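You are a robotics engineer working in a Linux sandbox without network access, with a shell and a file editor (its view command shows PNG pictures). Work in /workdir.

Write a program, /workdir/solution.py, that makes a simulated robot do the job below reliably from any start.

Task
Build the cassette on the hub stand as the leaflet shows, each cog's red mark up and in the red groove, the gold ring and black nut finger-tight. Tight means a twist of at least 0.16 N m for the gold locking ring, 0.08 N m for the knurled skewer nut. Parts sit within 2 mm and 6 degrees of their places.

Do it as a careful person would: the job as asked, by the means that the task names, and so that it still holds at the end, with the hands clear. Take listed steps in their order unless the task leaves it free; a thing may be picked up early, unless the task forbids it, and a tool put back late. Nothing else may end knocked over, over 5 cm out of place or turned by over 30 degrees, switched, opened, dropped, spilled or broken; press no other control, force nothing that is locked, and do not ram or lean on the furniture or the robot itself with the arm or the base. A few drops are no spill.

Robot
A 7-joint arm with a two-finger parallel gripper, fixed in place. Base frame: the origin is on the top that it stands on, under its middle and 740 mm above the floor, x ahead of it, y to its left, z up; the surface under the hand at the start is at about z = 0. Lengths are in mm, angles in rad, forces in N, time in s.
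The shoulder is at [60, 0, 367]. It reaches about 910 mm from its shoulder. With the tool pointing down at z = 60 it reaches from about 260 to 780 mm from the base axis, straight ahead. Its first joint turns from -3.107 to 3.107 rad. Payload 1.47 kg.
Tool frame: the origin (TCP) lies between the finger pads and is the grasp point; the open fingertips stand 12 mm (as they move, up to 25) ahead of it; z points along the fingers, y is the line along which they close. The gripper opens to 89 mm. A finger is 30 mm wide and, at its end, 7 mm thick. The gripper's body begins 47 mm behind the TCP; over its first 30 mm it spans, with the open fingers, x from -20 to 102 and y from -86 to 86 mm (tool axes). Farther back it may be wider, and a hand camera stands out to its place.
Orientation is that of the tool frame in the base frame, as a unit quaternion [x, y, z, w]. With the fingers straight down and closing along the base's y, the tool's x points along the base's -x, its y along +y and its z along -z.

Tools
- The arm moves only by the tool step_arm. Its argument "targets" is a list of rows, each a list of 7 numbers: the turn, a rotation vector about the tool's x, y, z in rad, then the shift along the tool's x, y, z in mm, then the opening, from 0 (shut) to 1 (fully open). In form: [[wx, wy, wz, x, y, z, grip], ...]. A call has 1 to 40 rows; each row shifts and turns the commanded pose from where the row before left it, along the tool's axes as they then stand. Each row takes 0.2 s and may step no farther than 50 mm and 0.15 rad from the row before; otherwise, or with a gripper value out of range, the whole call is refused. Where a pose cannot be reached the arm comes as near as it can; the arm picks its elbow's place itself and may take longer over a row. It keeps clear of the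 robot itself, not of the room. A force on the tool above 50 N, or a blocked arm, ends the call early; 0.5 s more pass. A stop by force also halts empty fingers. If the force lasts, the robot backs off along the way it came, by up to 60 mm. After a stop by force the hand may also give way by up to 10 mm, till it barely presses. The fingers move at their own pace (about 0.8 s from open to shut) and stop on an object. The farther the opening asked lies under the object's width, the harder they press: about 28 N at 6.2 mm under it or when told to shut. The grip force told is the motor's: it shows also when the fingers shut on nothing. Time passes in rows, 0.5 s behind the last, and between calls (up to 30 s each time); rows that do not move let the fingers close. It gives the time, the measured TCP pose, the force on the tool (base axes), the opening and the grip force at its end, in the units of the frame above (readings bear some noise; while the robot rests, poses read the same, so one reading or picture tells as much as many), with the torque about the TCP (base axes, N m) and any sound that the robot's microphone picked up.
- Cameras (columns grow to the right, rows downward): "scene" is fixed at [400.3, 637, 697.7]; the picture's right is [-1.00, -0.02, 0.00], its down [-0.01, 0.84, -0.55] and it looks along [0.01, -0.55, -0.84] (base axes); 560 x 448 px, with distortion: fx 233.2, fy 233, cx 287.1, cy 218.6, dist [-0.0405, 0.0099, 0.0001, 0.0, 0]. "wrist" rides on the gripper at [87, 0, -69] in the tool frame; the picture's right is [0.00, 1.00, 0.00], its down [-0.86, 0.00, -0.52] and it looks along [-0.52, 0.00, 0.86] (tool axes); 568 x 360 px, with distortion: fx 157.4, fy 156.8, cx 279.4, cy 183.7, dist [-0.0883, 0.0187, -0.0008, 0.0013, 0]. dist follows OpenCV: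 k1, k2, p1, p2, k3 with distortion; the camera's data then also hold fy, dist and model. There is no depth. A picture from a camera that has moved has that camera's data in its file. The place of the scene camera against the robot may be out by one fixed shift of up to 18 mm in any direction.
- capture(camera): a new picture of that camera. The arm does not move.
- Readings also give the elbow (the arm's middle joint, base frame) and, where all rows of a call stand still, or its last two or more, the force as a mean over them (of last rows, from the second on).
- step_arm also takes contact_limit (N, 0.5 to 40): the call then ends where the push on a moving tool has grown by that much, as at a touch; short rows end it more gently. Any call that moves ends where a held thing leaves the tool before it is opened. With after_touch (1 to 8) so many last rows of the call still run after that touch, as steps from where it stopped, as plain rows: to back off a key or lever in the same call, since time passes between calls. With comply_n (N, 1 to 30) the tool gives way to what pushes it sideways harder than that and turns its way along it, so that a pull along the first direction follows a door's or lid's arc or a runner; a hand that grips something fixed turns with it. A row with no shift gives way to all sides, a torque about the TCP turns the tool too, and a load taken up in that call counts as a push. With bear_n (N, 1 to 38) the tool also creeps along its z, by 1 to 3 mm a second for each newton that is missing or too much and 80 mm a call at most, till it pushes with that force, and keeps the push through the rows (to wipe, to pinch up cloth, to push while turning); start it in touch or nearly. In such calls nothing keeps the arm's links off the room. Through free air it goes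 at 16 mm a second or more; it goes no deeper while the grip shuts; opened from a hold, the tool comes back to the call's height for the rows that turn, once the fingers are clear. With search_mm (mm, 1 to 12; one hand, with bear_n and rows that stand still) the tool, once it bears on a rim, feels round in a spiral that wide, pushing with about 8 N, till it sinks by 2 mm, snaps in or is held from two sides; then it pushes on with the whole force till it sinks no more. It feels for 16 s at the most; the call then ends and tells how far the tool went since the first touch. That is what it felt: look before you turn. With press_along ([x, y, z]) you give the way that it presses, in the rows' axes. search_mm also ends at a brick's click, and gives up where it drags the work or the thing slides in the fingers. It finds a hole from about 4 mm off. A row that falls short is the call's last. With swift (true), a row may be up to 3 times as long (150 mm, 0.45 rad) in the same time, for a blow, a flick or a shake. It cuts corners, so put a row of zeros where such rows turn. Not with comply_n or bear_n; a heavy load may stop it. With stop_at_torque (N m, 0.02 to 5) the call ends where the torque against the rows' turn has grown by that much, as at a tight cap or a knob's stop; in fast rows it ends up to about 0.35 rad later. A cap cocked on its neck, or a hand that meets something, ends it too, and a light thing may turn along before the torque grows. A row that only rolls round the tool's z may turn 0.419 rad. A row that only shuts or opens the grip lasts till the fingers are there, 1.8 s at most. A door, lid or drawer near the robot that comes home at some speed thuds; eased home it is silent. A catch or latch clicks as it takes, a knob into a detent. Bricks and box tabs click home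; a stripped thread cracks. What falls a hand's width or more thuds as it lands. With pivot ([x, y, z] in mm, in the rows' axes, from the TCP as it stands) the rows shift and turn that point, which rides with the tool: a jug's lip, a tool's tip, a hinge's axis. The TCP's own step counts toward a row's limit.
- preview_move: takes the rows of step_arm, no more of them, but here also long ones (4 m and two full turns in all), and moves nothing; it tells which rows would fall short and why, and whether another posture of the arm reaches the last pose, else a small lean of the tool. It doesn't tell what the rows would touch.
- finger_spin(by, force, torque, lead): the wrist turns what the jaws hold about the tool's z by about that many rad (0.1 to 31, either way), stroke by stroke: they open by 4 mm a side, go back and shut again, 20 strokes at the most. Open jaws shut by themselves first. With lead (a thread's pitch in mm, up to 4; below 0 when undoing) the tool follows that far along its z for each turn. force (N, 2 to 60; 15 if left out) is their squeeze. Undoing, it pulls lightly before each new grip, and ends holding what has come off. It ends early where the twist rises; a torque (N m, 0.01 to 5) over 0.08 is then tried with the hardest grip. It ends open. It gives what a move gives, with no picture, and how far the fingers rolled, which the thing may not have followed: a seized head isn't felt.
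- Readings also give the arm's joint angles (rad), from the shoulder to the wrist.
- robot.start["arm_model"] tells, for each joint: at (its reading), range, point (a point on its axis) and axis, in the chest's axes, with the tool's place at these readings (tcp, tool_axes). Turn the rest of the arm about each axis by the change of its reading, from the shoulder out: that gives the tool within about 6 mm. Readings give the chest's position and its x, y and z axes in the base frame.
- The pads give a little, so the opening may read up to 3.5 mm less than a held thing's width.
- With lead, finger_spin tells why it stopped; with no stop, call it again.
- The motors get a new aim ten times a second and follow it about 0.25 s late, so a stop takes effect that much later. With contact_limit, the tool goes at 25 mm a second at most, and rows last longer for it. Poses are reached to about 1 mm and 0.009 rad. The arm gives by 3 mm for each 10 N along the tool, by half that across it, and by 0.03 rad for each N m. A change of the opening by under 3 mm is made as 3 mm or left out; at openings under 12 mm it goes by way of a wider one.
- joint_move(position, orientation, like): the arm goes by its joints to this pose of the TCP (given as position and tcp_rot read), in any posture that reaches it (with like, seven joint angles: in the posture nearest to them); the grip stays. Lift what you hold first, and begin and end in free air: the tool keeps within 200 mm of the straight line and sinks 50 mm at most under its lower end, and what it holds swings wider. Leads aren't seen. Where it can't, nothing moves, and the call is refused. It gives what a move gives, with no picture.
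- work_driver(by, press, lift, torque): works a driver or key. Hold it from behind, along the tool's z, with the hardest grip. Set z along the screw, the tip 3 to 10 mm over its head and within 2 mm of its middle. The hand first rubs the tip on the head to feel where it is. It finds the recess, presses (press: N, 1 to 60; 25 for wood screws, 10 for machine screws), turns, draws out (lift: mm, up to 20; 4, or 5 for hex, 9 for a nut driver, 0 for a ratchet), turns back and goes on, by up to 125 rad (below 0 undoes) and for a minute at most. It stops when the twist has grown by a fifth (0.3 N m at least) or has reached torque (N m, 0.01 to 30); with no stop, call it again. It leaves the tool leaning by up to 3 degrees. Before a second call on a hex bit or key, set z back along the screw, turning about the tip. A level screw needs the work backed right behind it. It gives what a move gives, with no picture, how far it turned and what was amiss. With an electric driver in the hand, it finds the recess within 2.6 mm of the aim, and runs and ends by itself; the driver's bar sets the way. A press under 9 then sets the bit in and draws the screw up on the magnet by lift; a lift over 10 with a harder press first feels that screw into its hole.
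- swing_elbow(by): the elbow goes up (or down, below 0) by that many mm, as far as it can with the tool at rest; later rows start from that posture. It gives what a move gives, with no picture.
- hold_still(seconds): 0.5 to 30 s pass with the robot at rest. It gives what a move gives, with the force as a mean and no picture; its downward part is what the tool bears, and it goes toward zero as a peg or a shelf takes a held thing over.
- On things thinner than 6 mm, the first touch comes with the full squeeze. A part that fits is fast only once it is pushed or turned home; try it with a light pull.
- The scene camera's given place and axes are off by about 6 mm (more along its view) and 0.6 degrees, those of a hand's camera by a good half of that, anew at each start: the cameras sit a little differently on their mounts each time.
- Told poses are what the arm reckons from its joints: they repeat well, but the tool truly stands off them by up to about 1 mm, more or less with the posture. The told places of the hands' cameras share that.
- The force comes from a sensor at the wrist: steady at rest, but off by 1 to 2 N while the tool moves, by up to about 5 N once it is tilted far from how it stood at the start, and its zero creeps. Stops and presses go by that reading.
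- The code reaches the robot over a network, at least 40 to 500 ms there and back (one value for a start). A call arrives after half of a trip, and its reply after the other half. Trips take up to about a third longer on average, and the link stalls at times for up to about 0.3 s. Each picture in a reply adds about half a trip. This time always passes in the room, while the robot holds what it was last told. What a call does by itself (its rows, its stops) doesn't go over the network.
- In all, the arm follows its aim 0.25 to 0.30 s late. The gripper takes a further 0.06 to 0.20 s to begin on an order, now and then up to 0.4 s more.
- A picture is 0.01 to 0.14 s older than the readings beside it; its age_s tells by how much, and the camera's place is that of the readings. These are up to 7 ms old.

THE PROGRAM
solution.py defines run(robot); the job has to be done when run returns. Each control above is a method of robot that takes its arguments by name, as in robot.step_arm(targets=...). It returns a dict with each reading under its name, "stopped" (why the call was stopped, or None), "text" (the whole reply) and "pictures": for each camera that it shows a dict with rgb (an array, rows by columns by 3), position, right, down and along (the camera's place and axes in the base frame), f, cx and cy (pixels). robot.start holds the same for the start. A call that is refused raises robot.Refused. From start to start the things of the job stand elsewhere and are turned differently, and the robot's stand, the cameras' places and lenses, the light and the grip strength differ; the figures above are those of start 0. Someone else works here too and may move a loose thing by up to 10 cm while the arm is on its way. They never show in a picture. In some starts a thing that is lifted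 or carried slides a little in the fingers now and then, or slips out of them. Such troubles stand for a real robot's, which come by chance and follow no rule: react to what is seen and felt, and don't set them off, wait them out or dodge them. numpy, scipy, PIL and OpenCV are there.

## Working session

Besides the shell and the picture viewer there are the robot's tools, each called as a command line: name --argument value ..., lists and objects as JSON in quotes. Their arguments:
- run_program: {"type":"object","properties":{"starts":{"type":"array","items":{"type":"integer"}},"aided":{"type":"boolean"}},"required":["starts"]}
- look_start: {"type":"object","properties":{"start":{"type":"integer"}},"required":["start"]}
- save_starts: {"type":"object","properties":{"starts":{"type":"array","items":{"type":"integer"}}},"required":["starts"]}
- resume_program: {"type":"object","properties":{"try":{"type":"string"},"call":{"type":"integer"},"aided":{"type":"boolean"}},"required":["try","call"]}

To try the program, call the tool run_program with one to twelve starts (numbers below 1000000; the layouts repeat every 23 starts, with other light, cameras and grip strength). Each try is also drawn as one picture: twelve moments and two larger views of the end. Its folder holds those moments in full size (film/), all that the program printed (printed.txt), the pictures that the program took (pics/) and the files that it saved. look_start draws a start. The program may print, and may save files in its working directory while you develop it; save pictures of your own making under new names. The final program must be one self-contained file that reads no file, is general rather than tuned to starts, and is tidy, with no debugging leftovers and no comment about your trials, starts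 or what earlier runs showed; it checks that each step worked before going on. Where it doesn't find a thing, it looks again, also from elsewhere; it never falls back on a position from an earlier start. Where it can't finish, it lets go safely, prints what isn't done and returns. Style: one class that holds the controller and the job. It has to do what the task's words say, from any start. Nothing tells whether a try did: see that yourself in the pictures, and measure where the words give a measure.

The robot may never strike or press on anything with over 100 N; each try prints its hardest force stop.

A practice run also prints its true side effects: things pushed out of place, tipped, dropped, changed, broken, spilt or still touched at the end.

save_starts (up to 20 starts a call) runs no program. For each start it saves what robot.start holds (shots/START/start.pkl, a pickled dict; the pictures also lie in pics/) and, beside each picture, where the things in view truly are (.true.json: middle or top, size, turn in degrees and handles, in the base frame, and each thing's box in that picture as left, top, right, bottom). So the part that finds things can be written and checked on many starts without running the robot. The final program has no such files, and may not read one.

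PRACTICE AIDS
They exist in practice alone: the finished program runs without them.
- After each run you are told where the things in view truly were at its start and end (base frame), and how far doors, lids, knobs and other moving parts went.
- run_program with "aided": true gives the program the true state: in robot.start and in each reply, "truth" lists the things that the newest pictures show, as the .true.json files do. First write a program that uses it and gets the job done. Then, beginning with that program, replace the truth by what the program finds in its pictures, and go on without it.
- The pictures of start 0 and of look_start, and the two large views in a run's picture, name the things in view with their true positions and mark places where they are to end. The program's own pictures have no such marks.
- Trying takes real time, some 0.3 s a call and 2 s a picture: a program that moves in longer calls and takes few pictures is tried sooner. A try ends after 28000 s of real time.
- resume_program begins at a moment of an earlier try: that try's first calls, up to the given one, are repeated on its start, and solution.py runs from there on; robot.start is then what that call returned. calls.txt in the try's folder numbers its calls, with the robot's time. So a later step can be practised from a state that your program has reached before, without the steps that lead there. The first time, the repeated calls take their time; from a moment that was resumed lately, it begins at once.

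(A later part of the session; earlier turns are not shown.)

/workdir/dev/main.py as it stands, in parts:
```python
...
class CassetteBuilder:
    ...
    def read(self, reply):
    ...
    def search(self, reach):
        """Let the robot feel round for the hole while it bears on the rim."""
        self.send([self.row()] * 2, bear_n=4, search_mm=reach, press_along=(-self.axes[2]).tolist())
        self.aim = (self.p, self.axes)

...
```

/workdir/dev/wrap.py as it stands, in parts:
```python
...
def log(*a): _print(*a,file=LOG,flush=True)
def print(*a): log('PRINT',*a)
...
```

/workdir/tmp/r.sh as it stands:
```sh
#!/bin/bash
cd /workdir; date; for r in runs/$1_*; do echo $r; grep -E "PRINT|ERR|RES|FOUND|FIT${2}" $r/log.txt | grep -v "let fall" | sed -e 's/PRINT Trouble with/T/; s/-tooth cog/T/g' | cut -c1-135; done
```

run_program --starts '[147,148,149,150,151,153,154,155,156,157,158,162]'

```text
start 147: the program ran to its end; ended at 1054 s after 476 calls; force stops 0; side effects: none; picture: runs/054_start147/film.png
truly, at the start (base frame, mm): cog spacer middle [362.0, 68.0, 24.0], turned 38.0 degrees; thirty two tooth cog middle [552.0, 536.0, 78.0], turned -142.0 degrees; cog spacer middle [424.0, 116.0, 24.0], turned 38.0 degrees; twenty eight tooth cog middle [230.0, 284.0, 70.0], turned -142.0 degrees; cog spacer middle [485.0, 164.0, 24.0], turned 38.0 degrees; twenty four tooth cog middle [581.0, 499.0, 62.0], turned -142.0 degrees; cog spacer middle [546.0, 212.0, 24.0], turned 38.0 degrees; twenty one tooth cog middle [259.0, 247.0, 56.0], turned -142.0 degrees; cog spacer middle [608.0, 260.0, 24.0], turned 38.0 degrees; eighteen tooth cog middle [288.0, 210.0, 50.0], turned -142.0 degrees; cog spacer middle [669.0, 308.0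, 24.0], turned 38.0 degrees; sixteen tooth cog middle [610.0, 462.0, 46.0], turned -142.0 degrees; cog spacer middle [731.0, 356.0, 24.0], turned 38.0 degrees; fourteen tooth cog middle [654.0, 398.0, 21.0], turned 13.0 degrees; twelve tooth cog middle [340.0, 151.0, 22.0], turned 78.0 degrees; gold locking ring middle [428.0, 208.0, 25.0], turned 38.0 degrees
truly, at the end (base frame, mm): thirty two tooth cog middle [428.0, 363.0, 130.0], turned 38.0 degrees; twenty eight tooth cog middle [428.0, 363.0, 135.0], turned 37.0 degrees; twenty four tooth cog middle [428.0, 363.0, 139.0], turned 37.0 degrees; twenty one tooth cog middle [428.0, 363.0, 144.0], turned 37.0 degrees; eighteen tooth cog middle [428.0, 363.0, 149.0], turned 37.0 degrees; sixteen tooth cog middle [428.0, 363.0, 153.0], turned 38.0 degrees; fourteen tooth cog middle [428.0, 363.0, 158.0], turned 38.0 degrees; twelve tooth cog middle [428.0, 363.0, 161.0], turned 39.0 degrees; gold locking ring middle [428.0, 363.0, 163.0], turned 148.0 degrees; knurled skewer nut middle [428.0, 363.0, 185.0], turned 69.0 degrees; hub stand middle [428.0, 363.0, 101.0], turned 38.0 degrees; cassette board middle [471.0, 308.0, 14.0], turned 38.0 degrees; cassette leaflet middle [310.0, 613.0, 133.0], turned 21.0 degrees; rusty bearing middle [183.0, 343.0, 24.0], turned -142.0 degrees; scrap tray middle [91.0, 290.0, 13.0], turned 38.0 degrees

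start 148: the program ran to its end; ended at 1016 s after 465 calls; force stops 0; side effects: none; picture: runs/054_start148/film.png
truly, at the start (base frame, mm): cog spacer middle [328.0, -63.0, 24.0], turned 3.0 degrees; thirty two tooth cog middle [753.0, 213.0, 78.0], turned -177.0 degrees; cog spacer middle [406.0, -58.0, 24.0], turned 3.0 degrees; twenty eight tooth cog middle [343.0, 190.0, 70.0], turned -177.0 degrees; cog spacer middle [484.0, -54.0, 24.0], turned 3.0 degrees; twenty four tooth cog middle [755.0, 166.0, 62.0], turned -177.0 degrees; cog spacer middle [562.0, -50.0, 24.0], turned 3.0 degrees; twenty one tooth cog middle [346.0, 143.0, 56.0], turned -177.0 degrees; cog spacer middle [640.0, -46.0, 24.0], turned 3.0 degrees; eighteen tooth cog middle [348.0, 96.0, 50.0], turned -177.0 degrees; cog spacer middle [717.0, -41.0, 24.0], turned 3.0 degrees; sixteen tooth cog middle [758.0, 119.0, 46.0], turned -177.0 degrees; cog spacer middle [795.0, -37.0, 24.0], turned 3.0 degrees; fourteen tooth cog middle [757.0, 41.0, 21.0], turned -22.0 degrees; twelve tooth cog middle [358.0, 19.0, 22.0], turned 43.0 degrees; gold locking ring middle [463.0, 15.0, 25.0], turned 3.0 degrees
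truly, at the end (base frame, mm): thirty two tooth cog middle [551.0, 142.0, 130.0], turned 2.0 degrees; twenty eight tooth cog middle [551.0, 142.0, 135.0], turned 2.0 degrees; twenty four tooth cog middle [551.0, 142.0, 139.0], turned 2.0 degrees; twenty one tooth cog middle [551.0, 142.0, 144.0], turned 2.0 degrees; eighteen tooth cog middle [551.0, 142.0, 149.0], turned 2.0 degrees; sixteen tooth cog middle [551.0, 142.0, 153.0], turned 3.0 degrees; fourteen tooth cog middle [551.0, 142.0, 158.0], turned 2.0 degrees; twelve tooth cog middle [551.0, 142.0, 161.0], turned 3.0 degrees; gold locking ring middle [551.0, 142.0, 163.0], turned 111.0 degrees; knurled skewer nut middle [551.0, 142.0, 185.0], turned -111.0 degrees; hub stand middle [551.0, 142.0, 101.0], turned 3.0 degrees; cassette board middle [555.0, 72.0, 14.0], turned 3.0 degrees; rusty bearing middle [339.0, 265.0, 24.0], turned -177.0 degrees; cassette leaflet middle [593.0, 447.0, 133.0], turned 7.0 degrees; scrap tray middle [233.0, 275.0, 13.0], turned 3.0 degrees

start 149: the program ran to its end; ended at 1198 s after 545 calls; force stops 0; side effects: none; picture: runs/054_start149/film.png
truly, at the start (base frame, mm): cog spacer middle [315.0, -191.0, 24.0], turned 4.0 degrees; thirty two tooth cog middle [734.0, 94.0, 78.0], turned -176.0 degrees; cog spacer middle [393.0, -185.0, 24.0], turned 4.0 degrees; twenty eight tooth cog middle [325.0, 63.0, 70.0], turned -176.0 degrees; cog spacer middle [470.0, -179.0, 24.0], turned 4.0 degrees; twenty four tooth cog middle [737.0, 47.0, 62.0], turned -176.0 degrees; cog spacer middle [548.0, -173.0, 24.0], turned 4.0 degrees; twenty one tooth cog middle [328.0, 16.0, 56.0], turned -176.0 degrees; cog spacer middle [626.0, -167.0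, 24.0], turned 4.0 degrees; eighteen tooth cog middle [332.0, -31.0, 50.0], turned -176.0 degrees; cog spacer middle [704.0, -161.0, 24.0], turned 4.0 degrees; sixteen tooth cog middle [741.0, 0.0, 46.0], turned -176.0 degrees; cog spacer middle [781.0, -155.0, 24.0], turned 4.0 degrees; fourteen tooth cog middle [742.0, -78.0, 21.0], turned -21.0 degrees; twelve tooth cog middle [343.0, -108.0, 22.0], turned 44.0 degrees; gold locking ring middle [448.0, -110.0, 25.0], turned 4.0 degrees
truly, at the end (base frame, mm): thirty two tooth cog middle [534.0, 18.0, 130.0], turned 4.0 degrees; twenty eight tooth cog middle [534.0, 18.0, 135.0], turned 3.0 degrees; twenty four tooth cog middle [534.0, 18.0, 139.0], turned 3.0 degrees; twenty one tooth cog middle [534.0, 18.0, 144.0], turned 3.0 degrees; eighteen tooth cog middle [534.0, 18.0, 149.0], turned 3.0 degrees; sixteen tooth cog middle [534.0, 18.0, 153.0], turned 5.0 degrees; fourteen tooth cog middle [534.0, 18.0, 158.0], turned 5.0 degrees; twelve tooth cog middle [534.0, 18.0, 161.0], turned 5.0 degrees; gold locking ring middle [534.0, 18.0, 163.0], turned 124.0 degrees; knurled skewer nut middle [534.0, 18.0, 185.0], turned 151.0 degrees; hub stand middle [534.0, 18.0, 101.0], turned 4.0 degrees; cassette board middle [539.0, -51.0, 14.0], turned 4.0 degrees; rusty bearing middle [319.0, 138.0, 24.0], turned -176.0 degrees; cassette leaflet middle [603.0, 339.0, 133.0], turned 2.0 degrees; scrap tray middle [213.0, 145.0, 13.0], turned 4.0 degrees

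start 150: the program ran to its end; ended at 1112 s after 484 calls; force stops 0; side effects: none; picture: runs/054_start150/film.png
truly, at the start (base frame, mm): cog spacer middle [324.0, -63.0, 24.0], turned 0.0 degrees; thirty two tooth cog middle [762.0, 190.0, 78.0], turned -180.0 degrees; cog spacer middle [402.0, -63.0, 24.0], turned 0.0 degrees; twenty eight tooth cog middle [352.0, 189.0, 70.0], turned -180.0 degrees; cog spacer middle [480.0, -63.0, 24.0], turned 0.0 degrees; twenty four tooth cog middle [762.0, 143.0, 62.0], turned -180.0 degrees; cog spacer middle [558.0, -62.0, 24.0], turned 0.0 degrees; twenty one tooth cog middle [352.0, 142.0, 56.0], turned -180.0 degrees; cog spacer middle [636.0, -62.0, 24.0], turned 0.0 degrees; eighteen tooth cog middle [352.0, 95.0, 50.0], turned -180.0 degrees; cog spacer middle [714.0, -62.0, 24.0], turned 0.0 degrees; sixteen tooth cog middle [762.0, 96.0, 46.0], turned -180.0 degrees; cog spacer middle [792.0, -61.0, 24.0], turned 0.0 degrees; fourteen tooth cog middle [757.0, 19.0, 21.0], turned -25.0 degrees; twelve tooth cog middle [357.0, 17.0, 22.0], turned 40.0 degrees; gold locking ring middle [462.0, 7.0, 25.0], turned 0.0 degrees
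truly, at the end (base frame, mm): thirty two tooth cog middle [557.0, 130.0, 130.0], turned 0.0 degrees; twenty eight tooth cog middle [557.0, 130.0, 135.0], turned -1.0 degrees; twenty four tooth cog middle [557.0, 130.0, 139.0], turned -1.0 degrees; twenty one tooth cog middle [557.0, 130.0, 144.0], turned -1.0 degrees; eighteen tooth cog middle [557.0, 130.0, 149.0], turned -1.0 degrees; sixteen tooth cog middle [557.0, 130.0, 153.0], turned 1.0 degrees; fourteen tooth cog middle [557.0, 130.0, 158.0], turned -1.0 degrees; twelve tooth cog middle [557.0, 130.0, 161.0], turned -1.0 degrees; gold locking ring middle [557.0, 130.0, 163.0], turned 107.0 degrees; knurled skewer nut middle [557.0, 130.0, 185.0], turned 59.0 degrees; hub stand middle [557.0, 130.0, 101.0], turned 0.0 degrees; cassette board middle [557.0, 60.0, 14.0], turned 0.0 degrees; cassette leaflet middle [630.0, 336.0, 133.0], turned -1.0 degrees; rusty bearing middle [351.0, 264.0, 24.0], turned -180.0 degrees; scrap tray middle [246.0, 278.0, 13.0], turned 0.0 degrees

start 151: the program ran to its end; ended at 1095 s after 515 calls; force stops 0; side effects: none; picture: runs/054_start151/film.png
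truly, at the start (base frame, mm): cog spacer middle [295.0, -125.0, 24.0], turned -6.0 degrees; thirty two tooth cog middle [757.0, 82.0, 78.0], turned 174.0 degrees; cog spacer middle [373.0, -133.0, 24.0], turned -6.0 degrees; twenty eight tooth cog middle [349.0, 122.0, 70.0], turned 174.0 degrees; cog spacer middle [450.0, -141.0, 24.0], turned -6.0 degrees; twenty four tooth cog middle [752.0, 35.0, 62.0], turned 174.0 degrees; cog spacer middle [528.0, -148.0, 24.0], turned -6.0 degrees; twenty one tooth cog middle [344.0, 76.0, 56.0], turned 174.0 degrees; cog spacer middle [606.0, -156.0, 24.0], turned -6.0 degrees; eighteen tooth cog middle [340.0, 29.0, 50.0], turned 174.0 degrees; cog spacer middle [683.0, -164.0, 24.0], turned -6.0 degrees; sixteen tooth cog middle [748.0, -12.0, 46.0], turned 174.0 degrees; cog spacer middle [761.0, -172.0, 24.0], turned -6.0 degrees; fourteen tooth cog middle [735.0, -89.0, 21.0], turned -31.0 degrees; twelve tooth cog middle [337.0, -49.0, 22.0], turned 34.0 degrees; gold locking ring middle [440.0, -69.0, 25.0], turned -6.0 degrees
truly, at the end (base frame, mm): thirty two tooth cog middle [547.0, 43.0, 130.0], turned -6.0 degrees; twenty eight tooth cog middle [547.0, 43.0, 135.0], turned -7.0 degrees; twenty four tooth cog middle [547.0, 43.0, 139.0], turned -7.0 degrees; twenty one tooth cog middle [547.0, 43.0, 144.0], turned -7.0 degrees; eighteen tooth cog middle [547.0, 43.0, 149.0], turned -7.0 degrees; sixteen tooth cog middle [547.0, 43.0, 153.0], turned -7.0 degrees; fourteen tooth cog middle [547.0, 43.0, 158.0], turned -6.0 degrees; twelve tooth cog middle [547.0, 43.0, 161.0], turned -7.0 degrees; gold locking ring middle [547.0, 43.0, 163.0], turned 102.0 degrees; knurled skewer nut middle [547.0,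 43.0, 185.0], turned 78.0 degrees; hub stand middle [547.0, 43.0, 101.0], turned -6.0 degrees; cassette board middle [540.0, -27.0, 14.0], turned -6.0 degrees; cassette leaflet middle [677.0, 245.0, 133.0], turned -5.0 degrees; rusty bearing middle [356.0, 197.0, 24.0], turned 174.0 degrees; scrap tray middle [253.0, 223.0, 13.0], turned -6.0 degrees

start 153: the program ran to its end; ended at 1087 s after 530 calls; force stops 0; side effects: none; picture: runs/054_start153/film.png
truly, at the start (base frame, mm): cog spacer middle [333.0, -81.0, 24.0], turned -2.0 degrees; thirty two tooth cog middle [779.0, 158.0, 78.0], turned 178.0 degrees; cog spacer middle [411.0, -83.0, 24.0], turned -2.0 degrees; twenty eight tooth cog middle [369.0, 170.0, 70.0], turned 178.0 degrees; cog spacer middle [489.0, -86.0, 24.0], turned -2.0 degrees; twenty four tooth cog middle [777.0, 111.0, 62.0], turned 178.0 degrees; cog spacer middle [567.0, -88.0, 24.0], turned -2.0 degrees; twenty one tooth cog middle [367.0, 123.0, 56.0], turned 178.0 degrees; cog spacer middle [645.0, -90.0, 24.0], turned -2.0 degrees; eighteen tooth cog middle [366.0, 76.0, 50.0], turned 178.0 degrees; cog spacer middle [723.0, -92.0, 24.0], turned -2.0 degrees; sixteen tooth cog middle [776.0, 64.0, 46.0], turned 178.0 degrees; cog spacer middle [801.0, -94.0, 24.0], turned -2.0 degrees; fourteen tooth cog middle [769.0, -13.0, 21.0], turned -27.0 degrees; twelve tooth cog middle [369.0, -2.0, 22.0], turned 38.0 degrees; gold locking ring middle [474.0, -15.0, 25.0], turned -2.0 degrees
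truly, at the end (base frame, mm): thirty two tooth cog middle [572.0, 104.0, 130.0], turned -2.0 degrees; twenty eight tooth cog middle [572.0, 104.0, 135.0], turned -2.0 degrees; twenty four tooth cog middle [572.0, 104.0, 139.0], turned -3.0 degrees; twenty one tooth cog middle [572.0, 104.0, 144.0], turned -3.0 degrees; eighteen tooth cog middle [572.0, 104.0, 149.0], turned -3.0 degrees; sixteen tooth cog middle [572.0, 104.0, 153.0], turned -2.0 degrees; fourteen tooth cog middle [572.0, 104.0, 158.0], turned -3.0 degrees; twelve tooth cog middle [572.0, 104.0, 161.0], turned -3.0 degrees; gold locking ring middle [572.0, 104.0, 163.0], turned 110.0 degrees; knurled skewer nut middle [572.0, 104.0, 185.0], turned -44.0 degrees; hub stand middle [572.0, 104.0, 101.0], turned -2.0 degrees; cassette board middle [570.0, 34.0, 14.0], turned -2.0 degrees; cassette leaflet middle [658.0, 358.0, 133.0], turned 10.0 degrees; rusty bearing middle [371.0, 245.0, 24.0], turned 178.0 degrees; scrap tray middle [266.0, 263.0, 13.0], turned -2.0 degrees

start 154: the program ran to its end; ended at 1079 s after 475 calls; force stops 0; side effects: none; picture: runs/054_start154/film.png
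truly, at the start (base frame, mm): cog spacer middle [287.0, -101.0, 24.0], turned 6.0 degrees; thirty two tooth cog middle [696.0, 197.0, 78.0], turned -174.0 degrees; cog spacer middle [364.0, -93.0, 24.0], turned 6.0 degrees; twenty eight tooth cog middle [288.0, 152.0, 70.0], turned -174.0 degrees; cog spacer middle [442.0, -84.0, 24.0], turned 6.0 degrees; twenty four tooth cog middle [701.0, 150.0, 62.0], turned -174.0 degrees; cog spacer middle [520.0, -76.0, 24.0], turned 6.0 degrees; twenty one tooth cog middle [293.0, 105.0, 56.0], turned -174.0 degrees; cog spacer middle [597.0, -67.0, 24.0], turned 6.0 degrees; eighteen tooth cog middle [299.0, 59.0, 50.0], turned -174.0 degrees; cog spacer middle [675.0, -59.0, 24.0], turned 6.0 degrees; sixteen tooth cog middle [706.0, 104.0, 46.0], turned -174.0 degrees; cog spacer middle [752.0, -50.0, 24.0], turned 6.0 degrees; fourteen tooth cog middle [710.0, 26.0, 21.0], turned -19.0 degrees; twelve tooth cog middle [312.0, -18.0, 22.0], turned 46.0 degrees; gold locking ring middle [417.0, -17.0, 25.0], turned 6.0 degrees
truly, at the end (base frame, mm): thirty two tooth cog middle [499.0, 115.0, 130.0], turned 6.0 degrees; twenty eight tooth cog middle [499.0, 115.0, 135.0], turned 5.0 degrees; twenty four tooth cog middle [499.0, 115.0, 139.0], turned 5.0 degrees; twenty one tooth cog middle [499.0, 115.0, 144.0], turned 5.0 degrees; eighteen tooth cog middle [499.0, 115.0, 149.0], turned 5.0 degrees; sixteen tooth cog middle [499.0, 115.0, 153.0], turned 6.0 degrees; fourteen tooth cog middle [499.0, 115.0, 158.0], turned 5.0 degrees; twelve tooth cog middle [499.0, 115.0, 161.0], turned 5.0 degrees; gold locking ring middle [499.0, 115.0, 163.0], turned 117.0 degrees; knurled skewer nut middle [499.0, 115.0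, 185.0], turned 104.0 degrees; hub stand middle [499.0, 115.0, 101.0], turned 6.0 degrees; cassette board middle [506.0, 46.0, 14.0], turned 6.0 degrees; rusty bearing middle [280.0, 227.0, 24.0], turned -174.0 degrees; cassette leaflet middle [607.0, 404.0, 133.0], turned 3.0 degrees; scrap tray middle [174.0, 230.0, 13.0], turned 6.0 degrees

start 155: the program ran to its end; ended at 923 s after 466 calls; force stops 0; side effects: none; picture: runs/054_start155/film.png
truly, at the start (base frame, mm): cog spacer middle [353.0, -11.0, 24.0], turned 39.0 degrees; thirty two tooth cog middle [534.0, 462.0, 78.0], turned -141.0 degrees; cog spacer middle [413.0, 38.0, 24.0], turned 39.0 degrees; twenty eight tooth cog middle [216.0, 202.0, 70.0], turned -141.0 degrees; cog spacer middle [474.0, 88.0, 24.0], turned 39.0 degrees; twenty four tooth cog middle [563.0, 425.0, 62.0], turned -141.0 degrees; cog spacer middle [534.0, 137.0, 24.0], turned 39.0 degrees; twenty one tooth cog middle [246.0, 166.0, 56.0], turned -141.0 degrees; cog spacer middle [594.0, 186.0, 24.0], turned 39.0 degrees; eighteen tooth cog middle [275.0, 129.0, 50.0], turned -141.0 degrees; cog spacer middle [655.0, 236.0, 24.0], turned 39.0 degrees; sixteen tooth cog middle [593.0, 389.0, 46.0], turned -141.0 degrees; cog spacer middle [715.0, 285.0, 24.0], turned 39.0 degrees; fourteen tooth cog middle [638.0, 325.0, 21.0], turned 14.0 degrees; twelve tooth cog middle [328.0, 72.0, 22.0], turned 79.0 degrees; gold locking ring middle [416.0, 131.0, 25.0], turned 39.0 degrees
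truly, at the end (base frame, mm): thirty two tooth cog middle [412.0, 286.0, 130.0], turned 38.0 degrees; twenty eight tooth cog middle [412.0, 286.0, 135.0], turned 38.0 degrees; twenty four tooth cog middle [412.0, 286.0, 139.0], turned 38.0 degrees; twenty one tooth cog middle [412.0, 286.0, 144.0], turned 38.0 degrees; eighteen tooth cog middle [412.0, 286.0, 149.0], turned 38.0 degrees; sixteen tooth cog middle [412.0, 286.0, 153.0], turned 38.0 degrees; fourteen tooth cog middle [412.0, 286.0, 158.0], turned 38.0 degrees; twelve tooth cog middle [412.0, 286.0, 161.0], turned 38.0 degrees; gold locking ring middle [412.0, 286.0, 163.0], turned 144.0 degrees; knurled skewer nut middle [412.0, 286.0, 185.0], turned 3.0 degrees; hub stand middle [412.0, 286.0, 101.0], turned 39.0 degrees; cassette board middle [456.0, 232.0, 14.0], turned 39.0 degrees; rusty bearing middle [168.0, 261.0, 24.0], turned -141.0 degrees; cassette leaflet middle [286.0, 562.0, 133.0], turned 30.0 degrees; scrap tray middle [78.0, 206.0, 13.0], turned 39.0 degrees

start 156: the program ran to its end; ended at 1015 s after 511 calls; force stops 0; side effects: none; picture: runs/054_start156/film.png
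truly, at the start (base frame, mm): cog spacer middle [347.0, -181.0, 24.0], turned 3.0 degrees; thirty two tooth cog middle [772.0, 93.0, 78.0], turned -177.0 degrees; cog spacer middle [425.0, -177.0, 24.0], turned 3.0 degrees; twenty eight tooth cog middle [363.0, 72.0, 70.0], turned -177.0 degrees; cog spacer middle [503.0, -173.0, 24.0], turned 3.0 degrees; twenty four tooth cog middle [775.0, 47.0, 62.0], turned -177.0 degrees; cog spacer middle [581.0, -169.0, 24.0], turned 3.0 degrees; twenty one tooth cog middle [365.0, 25.0, 56.0], turned -177.0 degrees; cog spacer middle [659.0, -165.0, 24.0], turned 3.0 degrees; eighteen tooth cog middle [368.0, -22.0, 50.0], turned -177.0 degrees; cog spacer middle [736.0, -161.0, 24.0], turned 3.0 degrees; sixteen tooth cog middle [777.0, 0.0, 46.0], turned -177.0 degrees; cog spacer middle [814.0, -156.0, 24.0], turned 3.0 degrees; fourteen tooth cog middle [776.0, -78.0, 21.0], turned -22.0 degrees; twelve tooth cog middle [377.0, -99.0, 22.0], turned 43.0 degrees; gold locking ring middle [482.0, -104.0, 25.0], turned 3.0 degrees
truly, at the end (base frame, mm): thirty two tooth cog middle [570.0, 25.0, 130.0], turned 2.0 degrees; twenty eight tooth cog middle [570.0, 25.0, 135.0], turned 2.0 degrees; twenty four tooth cog middle [570.0, 25.0, 139.0], turned 2.0 degrees; twenty one tooth cog middle [570.0, 25.0, 144.0], turned 2.0 degrees; eighteen tooth cog middle [570.0, 25.0, 149.0], turned 2.0 degrees; sixteen tooth cog middle [570.0, 25.0, 153.0], turned 2.0 degrees; fourteen tooth cog middle [570.0, 25.0, 158.0], turned 2.0 degrees; twelve tooth cog middle [570.0, 25.0, 161.0], turned 2.0 degrees; gold locking ring middle [570.0, 25.0, 163.0], turned 89.0 degrees; knurled skewer nut middle [570.0, 25.0, 185.0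], turned 63.0 degrees; hub stand middle [570.0, 25.0, 101.0], turned 2.0 degrees; cassette board middle [573.0, -45.0, 14.0], turned 3.0 degrees; cassette leaflet middle [638.0, 286.0, 133.0], turned 6.0 degrees; rusty bearing middle [359.0, 147.0, 24.0], turned -177.0 degrees; scrap tray middle [253.0, 157.0, 13.0], turned 3.0 degrees

start 157: the program ran to its end; ended at 1001 s after 475 calls; force stops 0; side effects: none; picture: runs/054_start157/film.png
truly, at the start (base frame, mm): cog spacer middle [302.0, -227.0, 24.0], turned 1.0 degrees; thirty two tooth cog middle [735.0, 34.0, 78.0], turned -179.0 degrees; cog spacer middle [380.0, -225.0, 24.0], turned 1.0 degrees; twenty eight tooth cog middle [325.0, 25.0, 70.0], turned -179.0 degrees; cog spacer middle [458.0, -224.0, 24.0], turned 1.0 degrees; twenty four tooth cog middle [736.0, -13.0, 62.0], turned -179.0 degrees; cog spacer middle [536.0, -222.0, 24.0], turned 1.0 degrees; twenty one tooth cog middle [326.0, -22.0, 56.0], turned -179.0 degrees; cog spacer middle [614.0, -220.0, 24.0], turned 1.0 degrees; eighteen tooth cog middle [327.0, -69.0, 50.0], turned -179.0 degrees; cog spacer middle [691.0, -219.0, 24.0], turned 1.0 degrees; sixteen tooth cog middle [737.0, -60.0, 46.0], turned -179.0 degrees; cog spacer middle [769.0, -217.0, 24.0], turned 1.0 degrees; fourteen tooth cog middle [734.0, -138.0, 21.0], turned -24.0 degrees; twelve tooth cog middle [334.0, -146.0, 22.0], turned 41.0 degrees; gold locking ring middle [439.0, -154.0, 25.0], turned 1.0 degrees
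truly, at the end (base frame, mm): thirty two tooth cog middle [532.0, -30.0, 130.0], turned 0.0 degrees; twenty eight tooth cog middle [532.0, -30.0, 135.0], turned 0.0 degrees; twenty four tooth cog middle [532.0, -30.0, 139.0], turned 0.0 degrees; twenty one tooth cog middle [532.0, -30.0, 144.0], turned 0.0 degrees; eighteen tooth cog middle [532.0, -30.0, 149.0], turned 0.0 degrees; sixteen tooth cog middle [532.0, -30.0, 153.0], turned 0.0 degrees; fourteen tooth cog middle [532.0, -30.0, 158.0], turned 0.0 degrees; twelve tooth cog middle [532.0, -30.0, 161.0], turned 0.0 degrees; gold locking ring middle [532.0, -30.0, 163.0], turned 103.0 degrees; knurled skewer nut middle [532.0, -30.0, 185.0], turned -148.0 degrees; hub stand middle [532.0, -30.0, 101.0], turned 1.0 degrees; cassette board middle [533.0, -100.0, 14.0], turned 1.0 degrees; cassette leaflet middle [674.0, 215.0, 133.0], turned 10.0 degrees; rusty bearing middle [324.0, 101.0, 24.0], turned -179.0 degrees; scrap tray middle [218.0, 113.0, 13.0], turned 1.0 degrees

start 158: the program ran to its end; ended at 973 s after 474 calls; force stops 0; side effects: none; picture: runs/054_start158/film.png
truly, at the start (base frame, mm): cog spacer middle [304.0, -180.0, 24.0], turned -2.0 degrees; thirty two tooth cog middle [751.0, 57.0, 78.0], turned 178.0 degrees; cog spacer middle [381.0, -182.0, 24.0], turned -2.0 degrees; twenty eight tooth cog middle [341.0, 71.0, 70.0], turned 178.0 degrees; cog spacer middle [459.0, -185.0, 24.0], turned -2.0 degrees; twenty four tooth cog middle [749.0, 10.0, 62.0], turned 178.0 degrees; cog spacer middle [537.0, -188.0, 24.0], turned -2.0 degrees; twenty one tooth cog middle [339.0, 24.0, 56.0], turned 178.0 degrees; cog spacer middle [615.0, -190.0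, 24.0], turned -2.0 degrees; eighteen tooth cog middle [338.0, -23.0, 50.0], turned 178.0 degrees; cog spacer middle [693.0, -193.0, 24.0], turned -2.0 degrees; sixteen tooth cog middle [748.0, -37.0, 46.0], turned 178.0 degrees; cog spacer middle [771.0, -195.0, 24.0], turned -2.0 degrees; fourteen tooth cog middle [740.0, -114.0, 21.0], turned -27.0 degrees; twelve tooth cog middle [340.0, -101.0, 22.0], turned 38.0 degrees; gold locking ring middle [445.0, -115.0, 25.0], turned -2.0 degrees
truly, at the end (base frame, mm): thirty two tooth cog middle [544.0, 4.0, 130.0], turned -3.0 degrees; twenty eight tooth cog middle [544.0, 4.0, 135.0], turned -2.0 degrees; twenty four tooth cog middle [544.0, 4.0, 139.0], turned -3.0 degrees; twenty one tooth cog middle [544.0, 4.0, 144.0], turned -3.0 degrees; eighteen tooth cog middle [544.0, 4.0, 149.0], turned -3.0 degrees; sixteen tooth cog middle [544.0, 4.0, 153.0], turned -3.0 degrees; fourteen tooth cog middle [544.0, 4.0, 158.0], turned -3.0 degrees; twelve tooth cog middle [544.0, 4.0, 161.0], turned -3.0 degrees; gold locking ring middle [544.0, 4.0, 163.0], turned 104.0 degrees; knurled skewer nut middle [544.0, 4.0, 185.0], turned 138.0 degrees; hub stand middle [544.0, 4.0, 101.0], turned -2.0 degrees; cassette board middle [542.0, -66.0, 14.0], turned -2.0 degrees; cassette leaflet middle [610.0, 268.0, 133.0], turned -9.0 degrees; rusty bearing middle [343.0, 146.0, 24.0], turned 178.0 degrees; scrap tray middle [239.0, 164.0, 13.0], turned -2.0 degrees

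start 162: the program ran to its end; ended at 1065 s after 542 calls; force stops 0; side effects: none; picture: runs/054_start162/film.png
truly, at the start (base frame, mm): cog spacer middle [314.0, -224.0, 24.0], turned -1.0 degrees; thirty two tooth cog middle [759.0, 18.0, 78.0], turned 179.0 degrees; cog spacer middle [392.0, -226.0, 24.0], turned -1.0 degrees; twenty eight tooth cog middle [349.0, 27.0, 70.0], turned 179.0 degrees; cog spacer middle [470.0, -228.0, 24.0], turned -1.0 degrees; twenty four tooth cog middle [758.0, -29.0, 62.0], turned 179.0 degrees; cog spacer middle [548.0, -230.0, 24.0], turned -1.0 degrees; twenty one tooth cog middle [348.0, -20.0, 56.0], turned 179.0 degrees; cog spacer middle [626.0, -231.0, 24.0], turned -1.0 degrees; eighteen tooth cog middle [347.0, -67.0, 50.0], turned 179.0 degrees; cog spacer middle [704.0, -233.0, 24.0], turned -1.0 degrees; sixteen tooth cog middle [757.0, -76.0, 46.0], turned 179.0 degrees; cog spacer middle [782.0, -235.0, 24.0], turned -1.0 degrees; fourteen tooth cog middle [750.0, -154.0, 21.0], turned -26.0 degrees; twelve tooth cog middle [350.0, -145.0, 22.0], turned 39.0 degrees; gold locking ring middle [455.0, -157.0, 25.0], turned -1.0 degrees
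truly, at the end (base frame, mm): thirty two tooth cog middle [553.0, -36.0, 130.0], turned -2.0 degrees; twenty eight tooth cog middle [553.0, -36.0, 135.0], turned -3.0 degrees; twenty four tooth cog middle [553.0, -36.0, 139.0], turned -3.0 degrees; twenty one tooth cog middle [553.0, -36.0, 144.0], turned -3.0 degrees; eighteen tooth cog middle [553.0, -36.0, 149.0], turned -3.0 degrees; sixteen tooth cog middle [553.0, -36.0, 153.0], turned -3.0 degrees; fourteen tooth cog middle [553.0, -36.0, 158.0], turned -3.0 degrees; twelve tooth cog middle [553.0, -36.0, 161.0], turned -3.0 degrees; gold locking ring middle [553.0, -36.0, 163.0], turned 92.0 degrees; knurled skewer nut middle [553.0, -36.0, 185.0], turned 143.0 degrees; hub stand middle [553.0, -36.0, 101.0], turned -2.0 degrees; cassette board middle [550.0, -106.0, 14.0], turned -2.0 degrees; cassette leaflet middle [613.0, 234.0, 133.0], turned -11.0 degrees; rusty bearing middle [351.0, 102.0, 24.0], turned 179.0 degrees; scrap tray middle [246.0, 119.0, 13.0], turned -1.0 degrees
```

```bash
cd /workdir; tmp/r.sh 054 NONE | grep -v FOUND; for r in 156 162 149; do echo $r; sed -n '/== the gold/,/== the skewer/p' runs/054_start$r/log.txt | tail -24 | cut -c1-130; done
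```

```text
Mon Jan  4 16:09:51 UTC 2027
runs/054_start147
runs/054_start148
runs/054_start149
T the 16T: stopped in row 4: the held thing left the tool; the commanded pose is now the measured one
T the 12T: it sits too deep in the fingers
runs/054_start150
runs/054_start151
T the 28T: stopped in row 5: the held thing left the tool; the commanded pose is now the measured one
runs/054_start153
T spacer 7: it sits too deep in the fingers
runs/054_start154
runs/054_start155
runs/054_start156
runs/054_start157
runs/054_start158
runs/054_start162
156
419 839s settle P(0.7 191.7 188.7) e(0.8 0.1 -0.4) F(-0.8 -0.3 -0.2) T-0.05 q7 -2.5 g 49.2 
420 840s settle P(-1.0 191.6 189.6) e(-0.4 -0.2 -0.1) F(-0.8 -0.2 0.0) T-0.04 q7 -2.5 g 49.2 
421 842s stroke/grip P(-0.6 192.2 189.7) e(0.0 0.4 0.0) F(-0.5 0.1 0.1) T-0.02 q7 -2.5 g 39.2 
422 843s stroke P(-0.1 191.8 189.7)  F(1.1 -0.4 0.3) T-0.32 q7 -2.5 g 39.2 STOP stopped in row 2: the torque grew by the amount as
423 844s stroke P(-1.0 192.6 189.7) e(-1.0 0.7 0.0) F(-2.5 0.7 1.3) T0.23 q7 -2.4 g 39.2 
424 845s screw P(-0.8 191.7 189.8) e(-0.7 -0.2 0.1) F(-0.6 -0.5 0.2) T-0.04 q7 -2.8 g 49.2 
425 847s stroke/grip P(-0.9 192.0 189.8) e(-0.8 0.1 0.1) F(-0.9 -0.3 0.2) T-0.11 q7 -2.8 g 39.2 
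426 848s stroke P(-0.8 192.1 189.9)  F(-0.7 -0.2 0.5) T-0.25 q7 -2.7 g 38.8 STOP stopped in row 2: the torque grew by the amount a
427 849s stroke P(-0.8 192.2 190.2) e(0.0 0.1 0.3) F(-1.0 -0.4 0.9) T0.20 q7 -2.6 g 39.2 
428 850s stroke P(0.3 192.2 193.1)  F(-0.5 -0.2 1.4) T-0.05 q7 -2.5 g 32.8 STOP stopped in row 2: the held thing left the tool; =M
429 852s screw P(0.1 192.3 192.8) e(-0.2 0.1 -0.3) F(-0.7 -0.3 -0.1) T-0.03 q7 -2.8 g 48.8 
430 852s settle P(0.3 192.3 190.9) e(0.1 0.4 0.5) F(-0.9 -0.4 0.0) T-0.04 q7 -2.8 g 48.8 
431 853s settle P(-0.2 191.3 188.4) e(-0.2 -0.4 -0.7) F(-0.7 -0.2 0.4) T-0.04 q7 -2.8 g 48.8 
432 855s stroke/grip P(0.1 191.8 189.5) e(0.1 0.2 0.4) F(-1.0 0.1 0.8) T-0.01 q7 -2.8 g 39.2 
433 855s stroke P(0.0 191.7 188.8)  F(-0.5 0.2 0.1) T-0.33 q7 -2.7 g 38.8 STOP stopped in row 2: the torque grew by the amount ask
434 856s stroke P(0.0 191.7 188.8) e(0.0 0.0 0.0) F(-0.7 -0.2 0.6) T0.23 q7 -2.6 g 39.2 
435 858s screw P(0.2 191.9 189.0) e(0.2 0.2 0.2) F(-0.5 -0.2 0.1) T-0.05 q7 -2.8 g 49.2 
436 859s stroke/grip P(0.1 191.7 188.9) e(0.1 -0.0 0.1) F(-0.9 -0.4 0.2) T-0.13 q7 -2.8 g 39.2 
437 860s stroke P(0.0 191.8 188.8)  F(-1.1 -0.1 0.5) T-0.23 q7 -2.7 g 38.8 STOP stopped in row 2: the torque grew by the amount as
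438 861s stroke P(0.1 191.7 188.8) e(0.1 -0.1 0.0) F(-0.9 -0.3 0.1) T0.18 q7 -2.6 g 39.2 
439 862s stroke P(0.1 191.7 188.8) e(0.1 -0.1 0.0) F(-0.9 -0.5 -0.1) T0.09 q7 -2.5 g 39.2 
440 863s stroke P(0.1 191.7 188.7) e(0.1 -0.1 -0.0) F(-1.0 -0.5 0.2) T0.25 q7 -2.4 g 39.2 
441 864s let_go/grip P(0.1 191.7 188.7) e(0.1 -0.1 -0.0) F(-0.7 -0.1 0.1)  g 47.2 
== the skewer nut
162
445 877s screw P(-0.7 192.3 187.2) e(-0.2 0.5 -0.1) F(-0.4 -0.2 -0.3) T0.02 q7 -2.6 g 48.6 
446 878s settle P(0.2 192.0 188.0) e(0.2 0.4 -0.2) F(-0.3 -0.2 -0.5) T0.01 q7 -2.6 g 48.6 
447 879s stroke/grip P(0.2 191.7 188.2) e(0.2 0.1 0.0) F(-0.6 -0.8 -0.3) T0.02 q7 -2.6 g 39.1 
448 882s stroke P(-0.7 191.4 188.0)  F(-0.4 -0.1 -0.7) T-0.04 q7 -1.0 g 39.1 STOP stopped in row 5: the torque grew by the amount 
449 883s stroke P(-0.7 191.4 187.9) e(0.0 -0.0 -0.1) F(-0.9 -0.1 -0.6) T0.03 q7 -0.9 g 39.1 
450 884s stroke P(-0.8 191.4 187.9) e(-0.1 -0.0 -0.1) F(-0.4 -0.3 -0.8) T0.06 q7 -0.8 g 39.1 
451 885s stroke P(-0.8 191.5 187.9) e(-0.1 0.1 -0.0) F(-0.4 -0.1 -0.7) T0.10 q7 -0.7 g 39.1 
452 886s stroke P(-0.8 191.5 187.9) e(-0.1 0.1 -0.0) F(-0.6 -0.5 -0.7) T0.14 q7 -0.6 g 39.1 
453 887s stroke P(-0.9 191.6 187.9) e(-0.2 0.2 -0.0) F(-0.6 -0.1 -0.7) T0.12 q7 -0.5 g 39.1 
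454 888s stroke P(-1.0 191.7 187.8) e(-0.2 0.3 -0.1) F(-0.5 -0.4 -0.6) T0.14 q7 -0.4 g 39.1 
455 888s stroke P(-1.0 191.7 187.8) e(-0.2 0.3 -0.1) F(-0.5 -0.1 -0.4) T0.12 q7 -0.2 g 39.1 
456 891s stroke P(-0.9 191.5 187.8)  F(-0.5 1.9 0.2) T-0.33 q7 2.5 g 38.8 STOP stopped in row 8: the torque grew by the amount ask
457 895s screw P(-0.6 191.2 187.9) e(0.3 -0.3 0.1) F(-0.1 0.1 -0.4) T0.02 q7 -2.6 g 49.0 
458 897s stroke/grip P(-0.8 191.9 187.9) e(0.2 0.4 0.1) F(-0.4 -0.2 -0.3) T0.01 q7 -2.6 g 38.8 
459 898s stroke P(-0.8 191.9 187.9)  F(0.8 -0.1 -0.4) T-0.11 q7 -2.6 g 39.1 STOP stopped in row 2: the torque grew by the amount a
460 899s stroke P(-0.7 191.9 187.8) e(0.1 0.0 -0.1) F(-0.6 -0.9 -0.5) T0.22 q7 -2.5 g 38.8 
461 900s stroke P(-0.7 191.9 187.9) e(0.1 0.0 0.0) F(-0.5 -0.2 -0.1) T0.26 q7 -2.4 g 38.8 
462 901s stroke P(-0.7 192.0 187.9) e(0.1 0.1 0.1) F(0.0 -0.4 -0.6) T0.37 q7 -2.3 g 38.8 
463 902s screw P(-0.7 191.7 188.0) e(0.1 -0.2 0.2) F(-0.2 -0.5 -0.3) T0.01 q7 -2.8 g 49.0 
464 904s stroke/grip P(-0.8 191.8 188.0) e(0.0 -0.1 0.2) F(-0.5 -0.8 -0.3) T0.25 q7 -2.8 g 39.1 
465 905s stroke P(-0.3 191.6 187.9)  F(0.8 -0.1 -0.6) T-0.35 q7 -2.4 g 38.8 STOP stopped in row 2: the torque grew by the amount a
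466 906s stroke P(-0.7 192.0 187.9) e(-0.3 0.4 0.0) F(-0.1 -1.0 -0.7) T0.42 q7 -2.3 g 39.1 
467 907s let_go/grip P(-0.8 191.9 187.8) e(-0.4 0.3 -0.1) F(-0.4 -0.6 -0.5)  g 46.7 
== the skewer nut
149
450 987s screw P(-0.1 191.9 186.9) e(0.0 -0.3 -2.6) F(0.2 0.3 0.2) T0.01 q7 -2.7 g 49.2 
451 988s settle P(-0.1 191.5 188.0) e(-0.0 -0.7 -2.9) F(0.3 -0.0 0.2) T-0.01 q7 -2.6 g 48.8 
452 989s settle P(0.2 191.5 189.1) e(0.2 -1.0 -2.3) F(0.2 0.2 0.2) T0.00 q7 -2.7 g 48.8 
453 991s stroke/grip P(0.3 192.0 189.2) e(0.3 -0.5 -2.2) F(0.4 0.4 0.3) T0.02 q7 -2.7 g 39.2 
454 995s stroke P(0.4 192.4 188.2) e(0.4 -0.1 -2.4) F(-1.1 0.6 3.0) T0.06 q7 2.7 g 39.2 
455 999s screw P(0.7 192.4 188.0) e(0.7 -0.1 -2.6) F(0.3 -0.0 0.0) T0.00 q7 -2.6 g 49.2 
456 1000s settle P(-0.1 191.4 187.7) e(0.4 -0.7 -3.4) F(0.2 0.1 0.3) T-0.01 q7 -2.7 g 49.2 
457 1000s settle P(-0.1 191.2 188.9) e(0.3 -1.3 -3.0) F(0.1 0.2 0.2) T0.00 q7 -2.7 g 49.2 
458 1002s stroke/grip P(0.3 192.0 188.9) e(0.7 -0.5 -3.0) F(0.9 0.8 0.3) T-0.02 q7 -2.7 g 39.2 
459 1007s stroke P(0.3 192.3 188.5) e(0.8 -0.2 -2.5) F(1.0 2.8 2.1) T0.07 q7 2.6 g 39.2 
460 1011s screw P(-0.5 191.5 187.2) e(-0.1 -1.1 -3.8) F(0.2 -0.0 -0.1) T0.00 q7 -2.7 g 49.2 
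461 1012s settle P(0.1 191.9 188.9) e(0.2 -0.9 -3.2) F(0.2 0.1 0.1) T0.00 q7 -2.6 g 49.2 
462 1014s stroke/grip P(0.3 192.2 189.0) e(0.4 -0.6 -3.1) F(0.3 0.5 0.2) T-0.02 q7 -2.7 g 39.2 
463 1018s stroke P(0.3 192.1 188.3)  F(0.7 -0.2 0.4) T-0.17 q7 1.6 g 39.2 STOP stopped in row 12: the torque grew by the amount as
464 1019s stroke P(0.5 192.5 188.3) e(0.1 0.4 0.0) F(1.4 0.2 0.2) T0.16 q7 1.8 g 39.2 
465 1020s stroke P(0.6 192.6 188.3) e(0.2 0.5 0.0) F(1.4 -0.4 0.2) T0.21 q7 1.9 g 39.2 
466 1021s stroke P(0.5 192.8 188.3) e(0.2 0.7 0.1) F(2.0 2.1 0.1) T0.20 q7 2.0 g 39.2 
467 1022s stroke P(0.4 192.6 188.3) e(0.0 0.5 0.1) F(2.1 1.7 0.3) T0.27 q7 2.1 g 39.2 
468 1025s screw P(0.7 192.3 188.9) e(0.4 0.2 0.7) F(0.1 -0.1 0.3) T0.00 q7 0.2 g 49.2 
469 1027s stroke/grip P(0.5 192.1 188.9) e(0.2 -0.0 0.7) F(0.0 -0.1 0.4) T0.02 q7 0.2 g 38.8 
470 1028s stroke P(0.6 192.1 188.7)  F(0.6 -0.0 0.3) T-0.20 q7 0.2 g 38.8 STOP stopped in row 2: the torque grew by the amount ask
471 1029s stroke P(0.6 192.1 188.7) e(-0.0 0.0 0.0) F(-0.1 -0.3 0.4) T0.27 q7 0.3 g 39.2 
472 1030s let_go/grip P(0.6 192.1 188.6) e(-0.0 0.0 -0.1) F(0.1 -0.2 0.2)  g 47.2 
== the skewer nut
```

```bash
cd /workdir && cat > tmp/t22.py <<'EOF'
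import glob,re,sys
for r in sorted(glob.glob(f'runs/{sys.argv[1]}_*')):
    txt=open(r+'/log.txt').read().split('== the '+sys.argv[2])[1].split('== the')[0]
    out=''; tot=0; q0=q=None
    for l in txt.split('\n'):
        m=re.search(r'T(-?\d\.\d+) q7 (\S+) g (\S+)',l)
        if not m: continue
        T,qq=float(m[1]),float(m[2])
        if 'stroke/grip' in l: out+=' |'; q=qq
        elif ' stroke ' in l:
            tot+=qq-q; d=qq-q; q=qq
            out+=f' [{tot:.1f}{"L" if "left" in l else "S" if "STOP" in l else ""}]' if ('STOP' in l or d>0.35) else f' {round(100*(T-sl))}'
        else: sl=T
    print(r[-3:],out)
EOF
python tmp/t22.py 054 gold; echo; python tmp/t22.py 054 skewer; sed -n '/== the gold/,/stroke /p' runs/054_start162/log.txt | tail -13 | cut -c1-120; sed -n '/== the gold/,/stroke /p' runs/054_start156/log.txt | tail -11 | cut -c1-120
```

```text
147  | [3.9] | [8.9] | [13.9] | [18.9] | [23.9] | [28.9] | [31.5S] 4 6 6 5 9 [34.1] | [39.0S] 17 14 | [39.4S] 26 | [39.5S] 27
148  | [3.9] | [8.9] | [13.9] | [18.9] | [23.9] | [28.9] | [33.9] | [38.9S] 11 | [39.1S] 20 24 26 | [39.6S] 26
149  | [4.3] | [9.7] | [15.0] | [20.3] | [25.5] | [30.9] | [36.2] | [40.5S] 16 21 20 27 | [41.0S] 27
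150  | [3.8] | [8.8] | [13.8] | [18.8] | [23.8] | [28.8] | [30.7S] 3 4 8 10 12 12 12 12 12 11 [34.0] | [39.0] | [39.1S] 17 19 23 30 | [39.6S] 33
151  | [4.0] | [9.2] | [14.4] | [19.6] | [24.8] | [29.2S] 8 9 10 9 10 [30.2] | [35.4] | [38.6S] 6 5 7 8 8 [40.3S] 28 | [40.5S] 27
153  | [3.8] | [8.8] 2 | [13.9] 5 | [19.0] 9 | [24.1] | [29.1] 11 | [33.1S] 4 5 7 5 10 [34.5] | [36.9S] 9 9 9 9 9 [39.6S] | [39.6S] 20 28 | [39.9S] 29
154  | [4.1] | [9.5] | [14.9] | [20.3] | [25.7] | [31.1S] | [35.2S] 10 8 10 11 13 14 12 10 [36.6] | [40.5S] 11 14 17 15 20 23 20 | [41.4S] 23 31
155  | [4.2] | [9.6] | [15.0] | [20.4] | [25.8] | [30.9S] 5 | [35.7S] 5 4 5 6 9 | [40.7S] 19 13 20 29 | [41.2S] 32
156  | [4.1] | [9.1] | [14.1] | [19.1] | [24.1] | [29.1] | [34.1] | [38.6S] 10 13 16 6 23 | [39.2S] 24 22 30 | [44.8] | [44.8S] 27 | [45.0S] 24 [45.2L] | [45.3S] 27 | [45.5S] 23 14 30
157  | [4.3] | [9.6] | [15.0] | [20.2] | [25.5] | [26.7S] 4 6 10 7 7 [30.8] | [33.8S] 4 3 5 6 6 [36.3] | [40.3S] 11 17 14 15 24 22 28 | [41.3S] 27
158  | [4.2] | [9.4] | [14.6] | [19.8] | [25.0] | [30.2] | [32.5S] 9 9 9 9 -1 [35.5] | [40.0S] 16 16 19 30 | [40.5S] 34
162  | [4.1] | [9.3] | [14.5] | [19.7] | [24.9] | [29.7S] 7 9 11 | [30.7S] 4 4 7 9 6 [35.2] | [36.8S] 2 5 9 13 11 13 11 [40.3S] | [40.3S] 20 24 35 | [41.0S] 41

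147  | [4.0] | [9.2] | [14.4] | [19.6] | [24.8] | [30.0] | [35.2] | [36.5S] 4 9 12 15 | [37.0S] 13
148  | [4.0] | [9.2] | [14.4] | [19.6] | [24.8] | [30.0] | [35.2] | [36.1S] 3 10 9 15 | [36.5S] 13
149  | [4.3] | [9.7] | [15.1] | [20.5] | [25.9] | [31.3] | [36.7] | [36.9S] 12 12 12 | [37.2S] 16
150  | [3.9] | [9.1] | [14.3] | [19.5] | [24.7] | [29.9] | [35.1] | [36.2S] 12 11 15 | [36.6S] 11 10 17
151  | [4.0] | [9.4] | [14.8] | [20.2] | [25.6] | [30.9] | [36.2] | [36.7S] 5 5 15 | [37.2S] 7 10 13
153  | [3.8] | [9.0] | [14.2] | [19.3] | [24.5] | [29.7] | [34.8] | [36.3S] 14 | [36.4S] 13
154  | [4.2] | [9.8] | [15.3] | [20.9] | [26.5] | [32.0] | [37.4S] | [37.5S] 13 | [37.6S] 8 12 20
155  | [4.3] | [9.9] | [15.5] | [21.1] | [26.7] | [32.3] | [37.7S] | [37.7S] 9 16 | [37.9S] 15
156  | [4.0] | [9.2] | [14.4] | [19.6] | [24.8] | [30.0] | [35.1] | [36.1S] 15 | [36.3S] 18
157  | [4.3] | [9.7] | [15.1] | [20.5] | [25.9] | [31.3] | [36.7] | [36.9S] 11 15 | [37.2S] 10 11 13
158  | [4.2] | [9.6] | [15.0] | [20.4] | [25.8] | [31.2] | [36.5] | [37.1S] 6 12 13 | [37.6S] 11 15
162  | [4.3] | [9.6] | [15.0] | [20.3] | [25.5] | [30.7] | [35.9] | [36.3S] 6 6 11 16 | [36.9S] 23
401 780s carry H(-0.4 0.1 226.1) e(-0.4 0.1 0.1) F(-0.5 -0.0 0.0)  g 39.1 
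402 782s feel_centre H(-0.4 0.4 185.9) e(-0.4 0.4 -0.1) F(-0.5 -0.1 0.3)  g 39.1 
403 784s feel_centre H(-0.4 9.7 186.0)  F(-0.4 -0.9 -0.1)  g 39.1 STOP
404 786s feel_centre H(-8.1 -4.8 185.8)  F(0.2 0.0 -0.1)  g 39.1 STOP
405 789s feel_centre H(8.7 -5.0 185.9)  F(-0.9 0.1 0.2)  g 39.1 STOP
OFFSET (0.3 0.0)
406 790s mount_ring H(-0.7 -0.3 180.4) e(-0.7 -0.2 -0.6) F(-0.3 -0.1 0.0)  g 39.1 
407 792s mount_ring/feel H(-0.0 0.1 171.4)  F(-0.6 -0.0 0.7)  g 39.1 STOP
408 793s let_go/grip P(0.6 192.1 190.0) e(-0.1 -0.0 0.0) F(-0.5 -0.2 0.1)  g 47.5 
409 794s screw P(-0.0 191.0 190.4) e(-0.0 -0.9 0.0) F(-0.9 -0.5 -0.5) T0.03 q7 -0.0 g 47.5 
410 796s screw P(-0.1 191.6 190.6) e(-0.1 -0.3 0.2) F(-0.4 -0.3 0.0) T0.01 q7 -1.5 g 47.5 
411 797s stroke/grip P(-0.7 191.8 190.7) e(-0.7 -0.1 0.3) F(-2.5 -0.2 0.7) T0.00 q7 -1.5 g 39.1 
412 801s stroke P(-0.1 192.1 189.8) e(-0.1 0.2 0.1) F(-1.1 2.1 -0.3) T0.03 q7 2.6 g 39.1 
365 722s feel_centre H(0.1 9.5 185.6)  F(-0.9 -1.4 0.3)  g 39.2 STOP
366 724s feel_centre H(-8.2 -5.4 186.8)  F(-0.2 0.2 -0.1)  g 39.2 STOP
367 727s feel_centre H(8.5 -5.2 184.4)  F(-1.5 0.2 0.0)  g 39.2 STOP
OFFSET (0.1 -0.3)
368 728s mount_ring H(0.4 0.5 182.4) e(0.4 0.7 1.4) F(-0.5 -0.2 0.1)  g 39.2 
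369 730s mount_ring/feel H(0.1 0.2 172.8)  F(-0.6 -0.3 0.8)  g 39.2 STOP
370 732s let_go/grip P(0.0 192.0 191.5) e(0.0 0.0 -0.1) F(-0.7 -0.1 0.5)  g 46.8 
371 733s screw P(0.1 191.9 191.6) e(0.1 0.0 0.2) F(-0.7 0.3 0.4) T-0.04 q7 0.0 g 46.8 
372 734s screw P(0.7 192.3 191.2) e(0.7 0.4 -0.2) F(-0.8 -0.1 -0.3) T-0.04 q7 -1.5 g 50.0 
373 735s stroke/grip P(0.0 192.2 191.1) e(0.0 0.3 -0.3) F(-0.9 0.1 0.4) T-0.04 q7 -1.5 g 39.2 
374 738s stroke P(-0.4 191.8 190.3) e(-0.4 -0.1 -0.4) F(-1.7 -0.5 0.3) T-0.01 q7 2.6 g 39.2 
```

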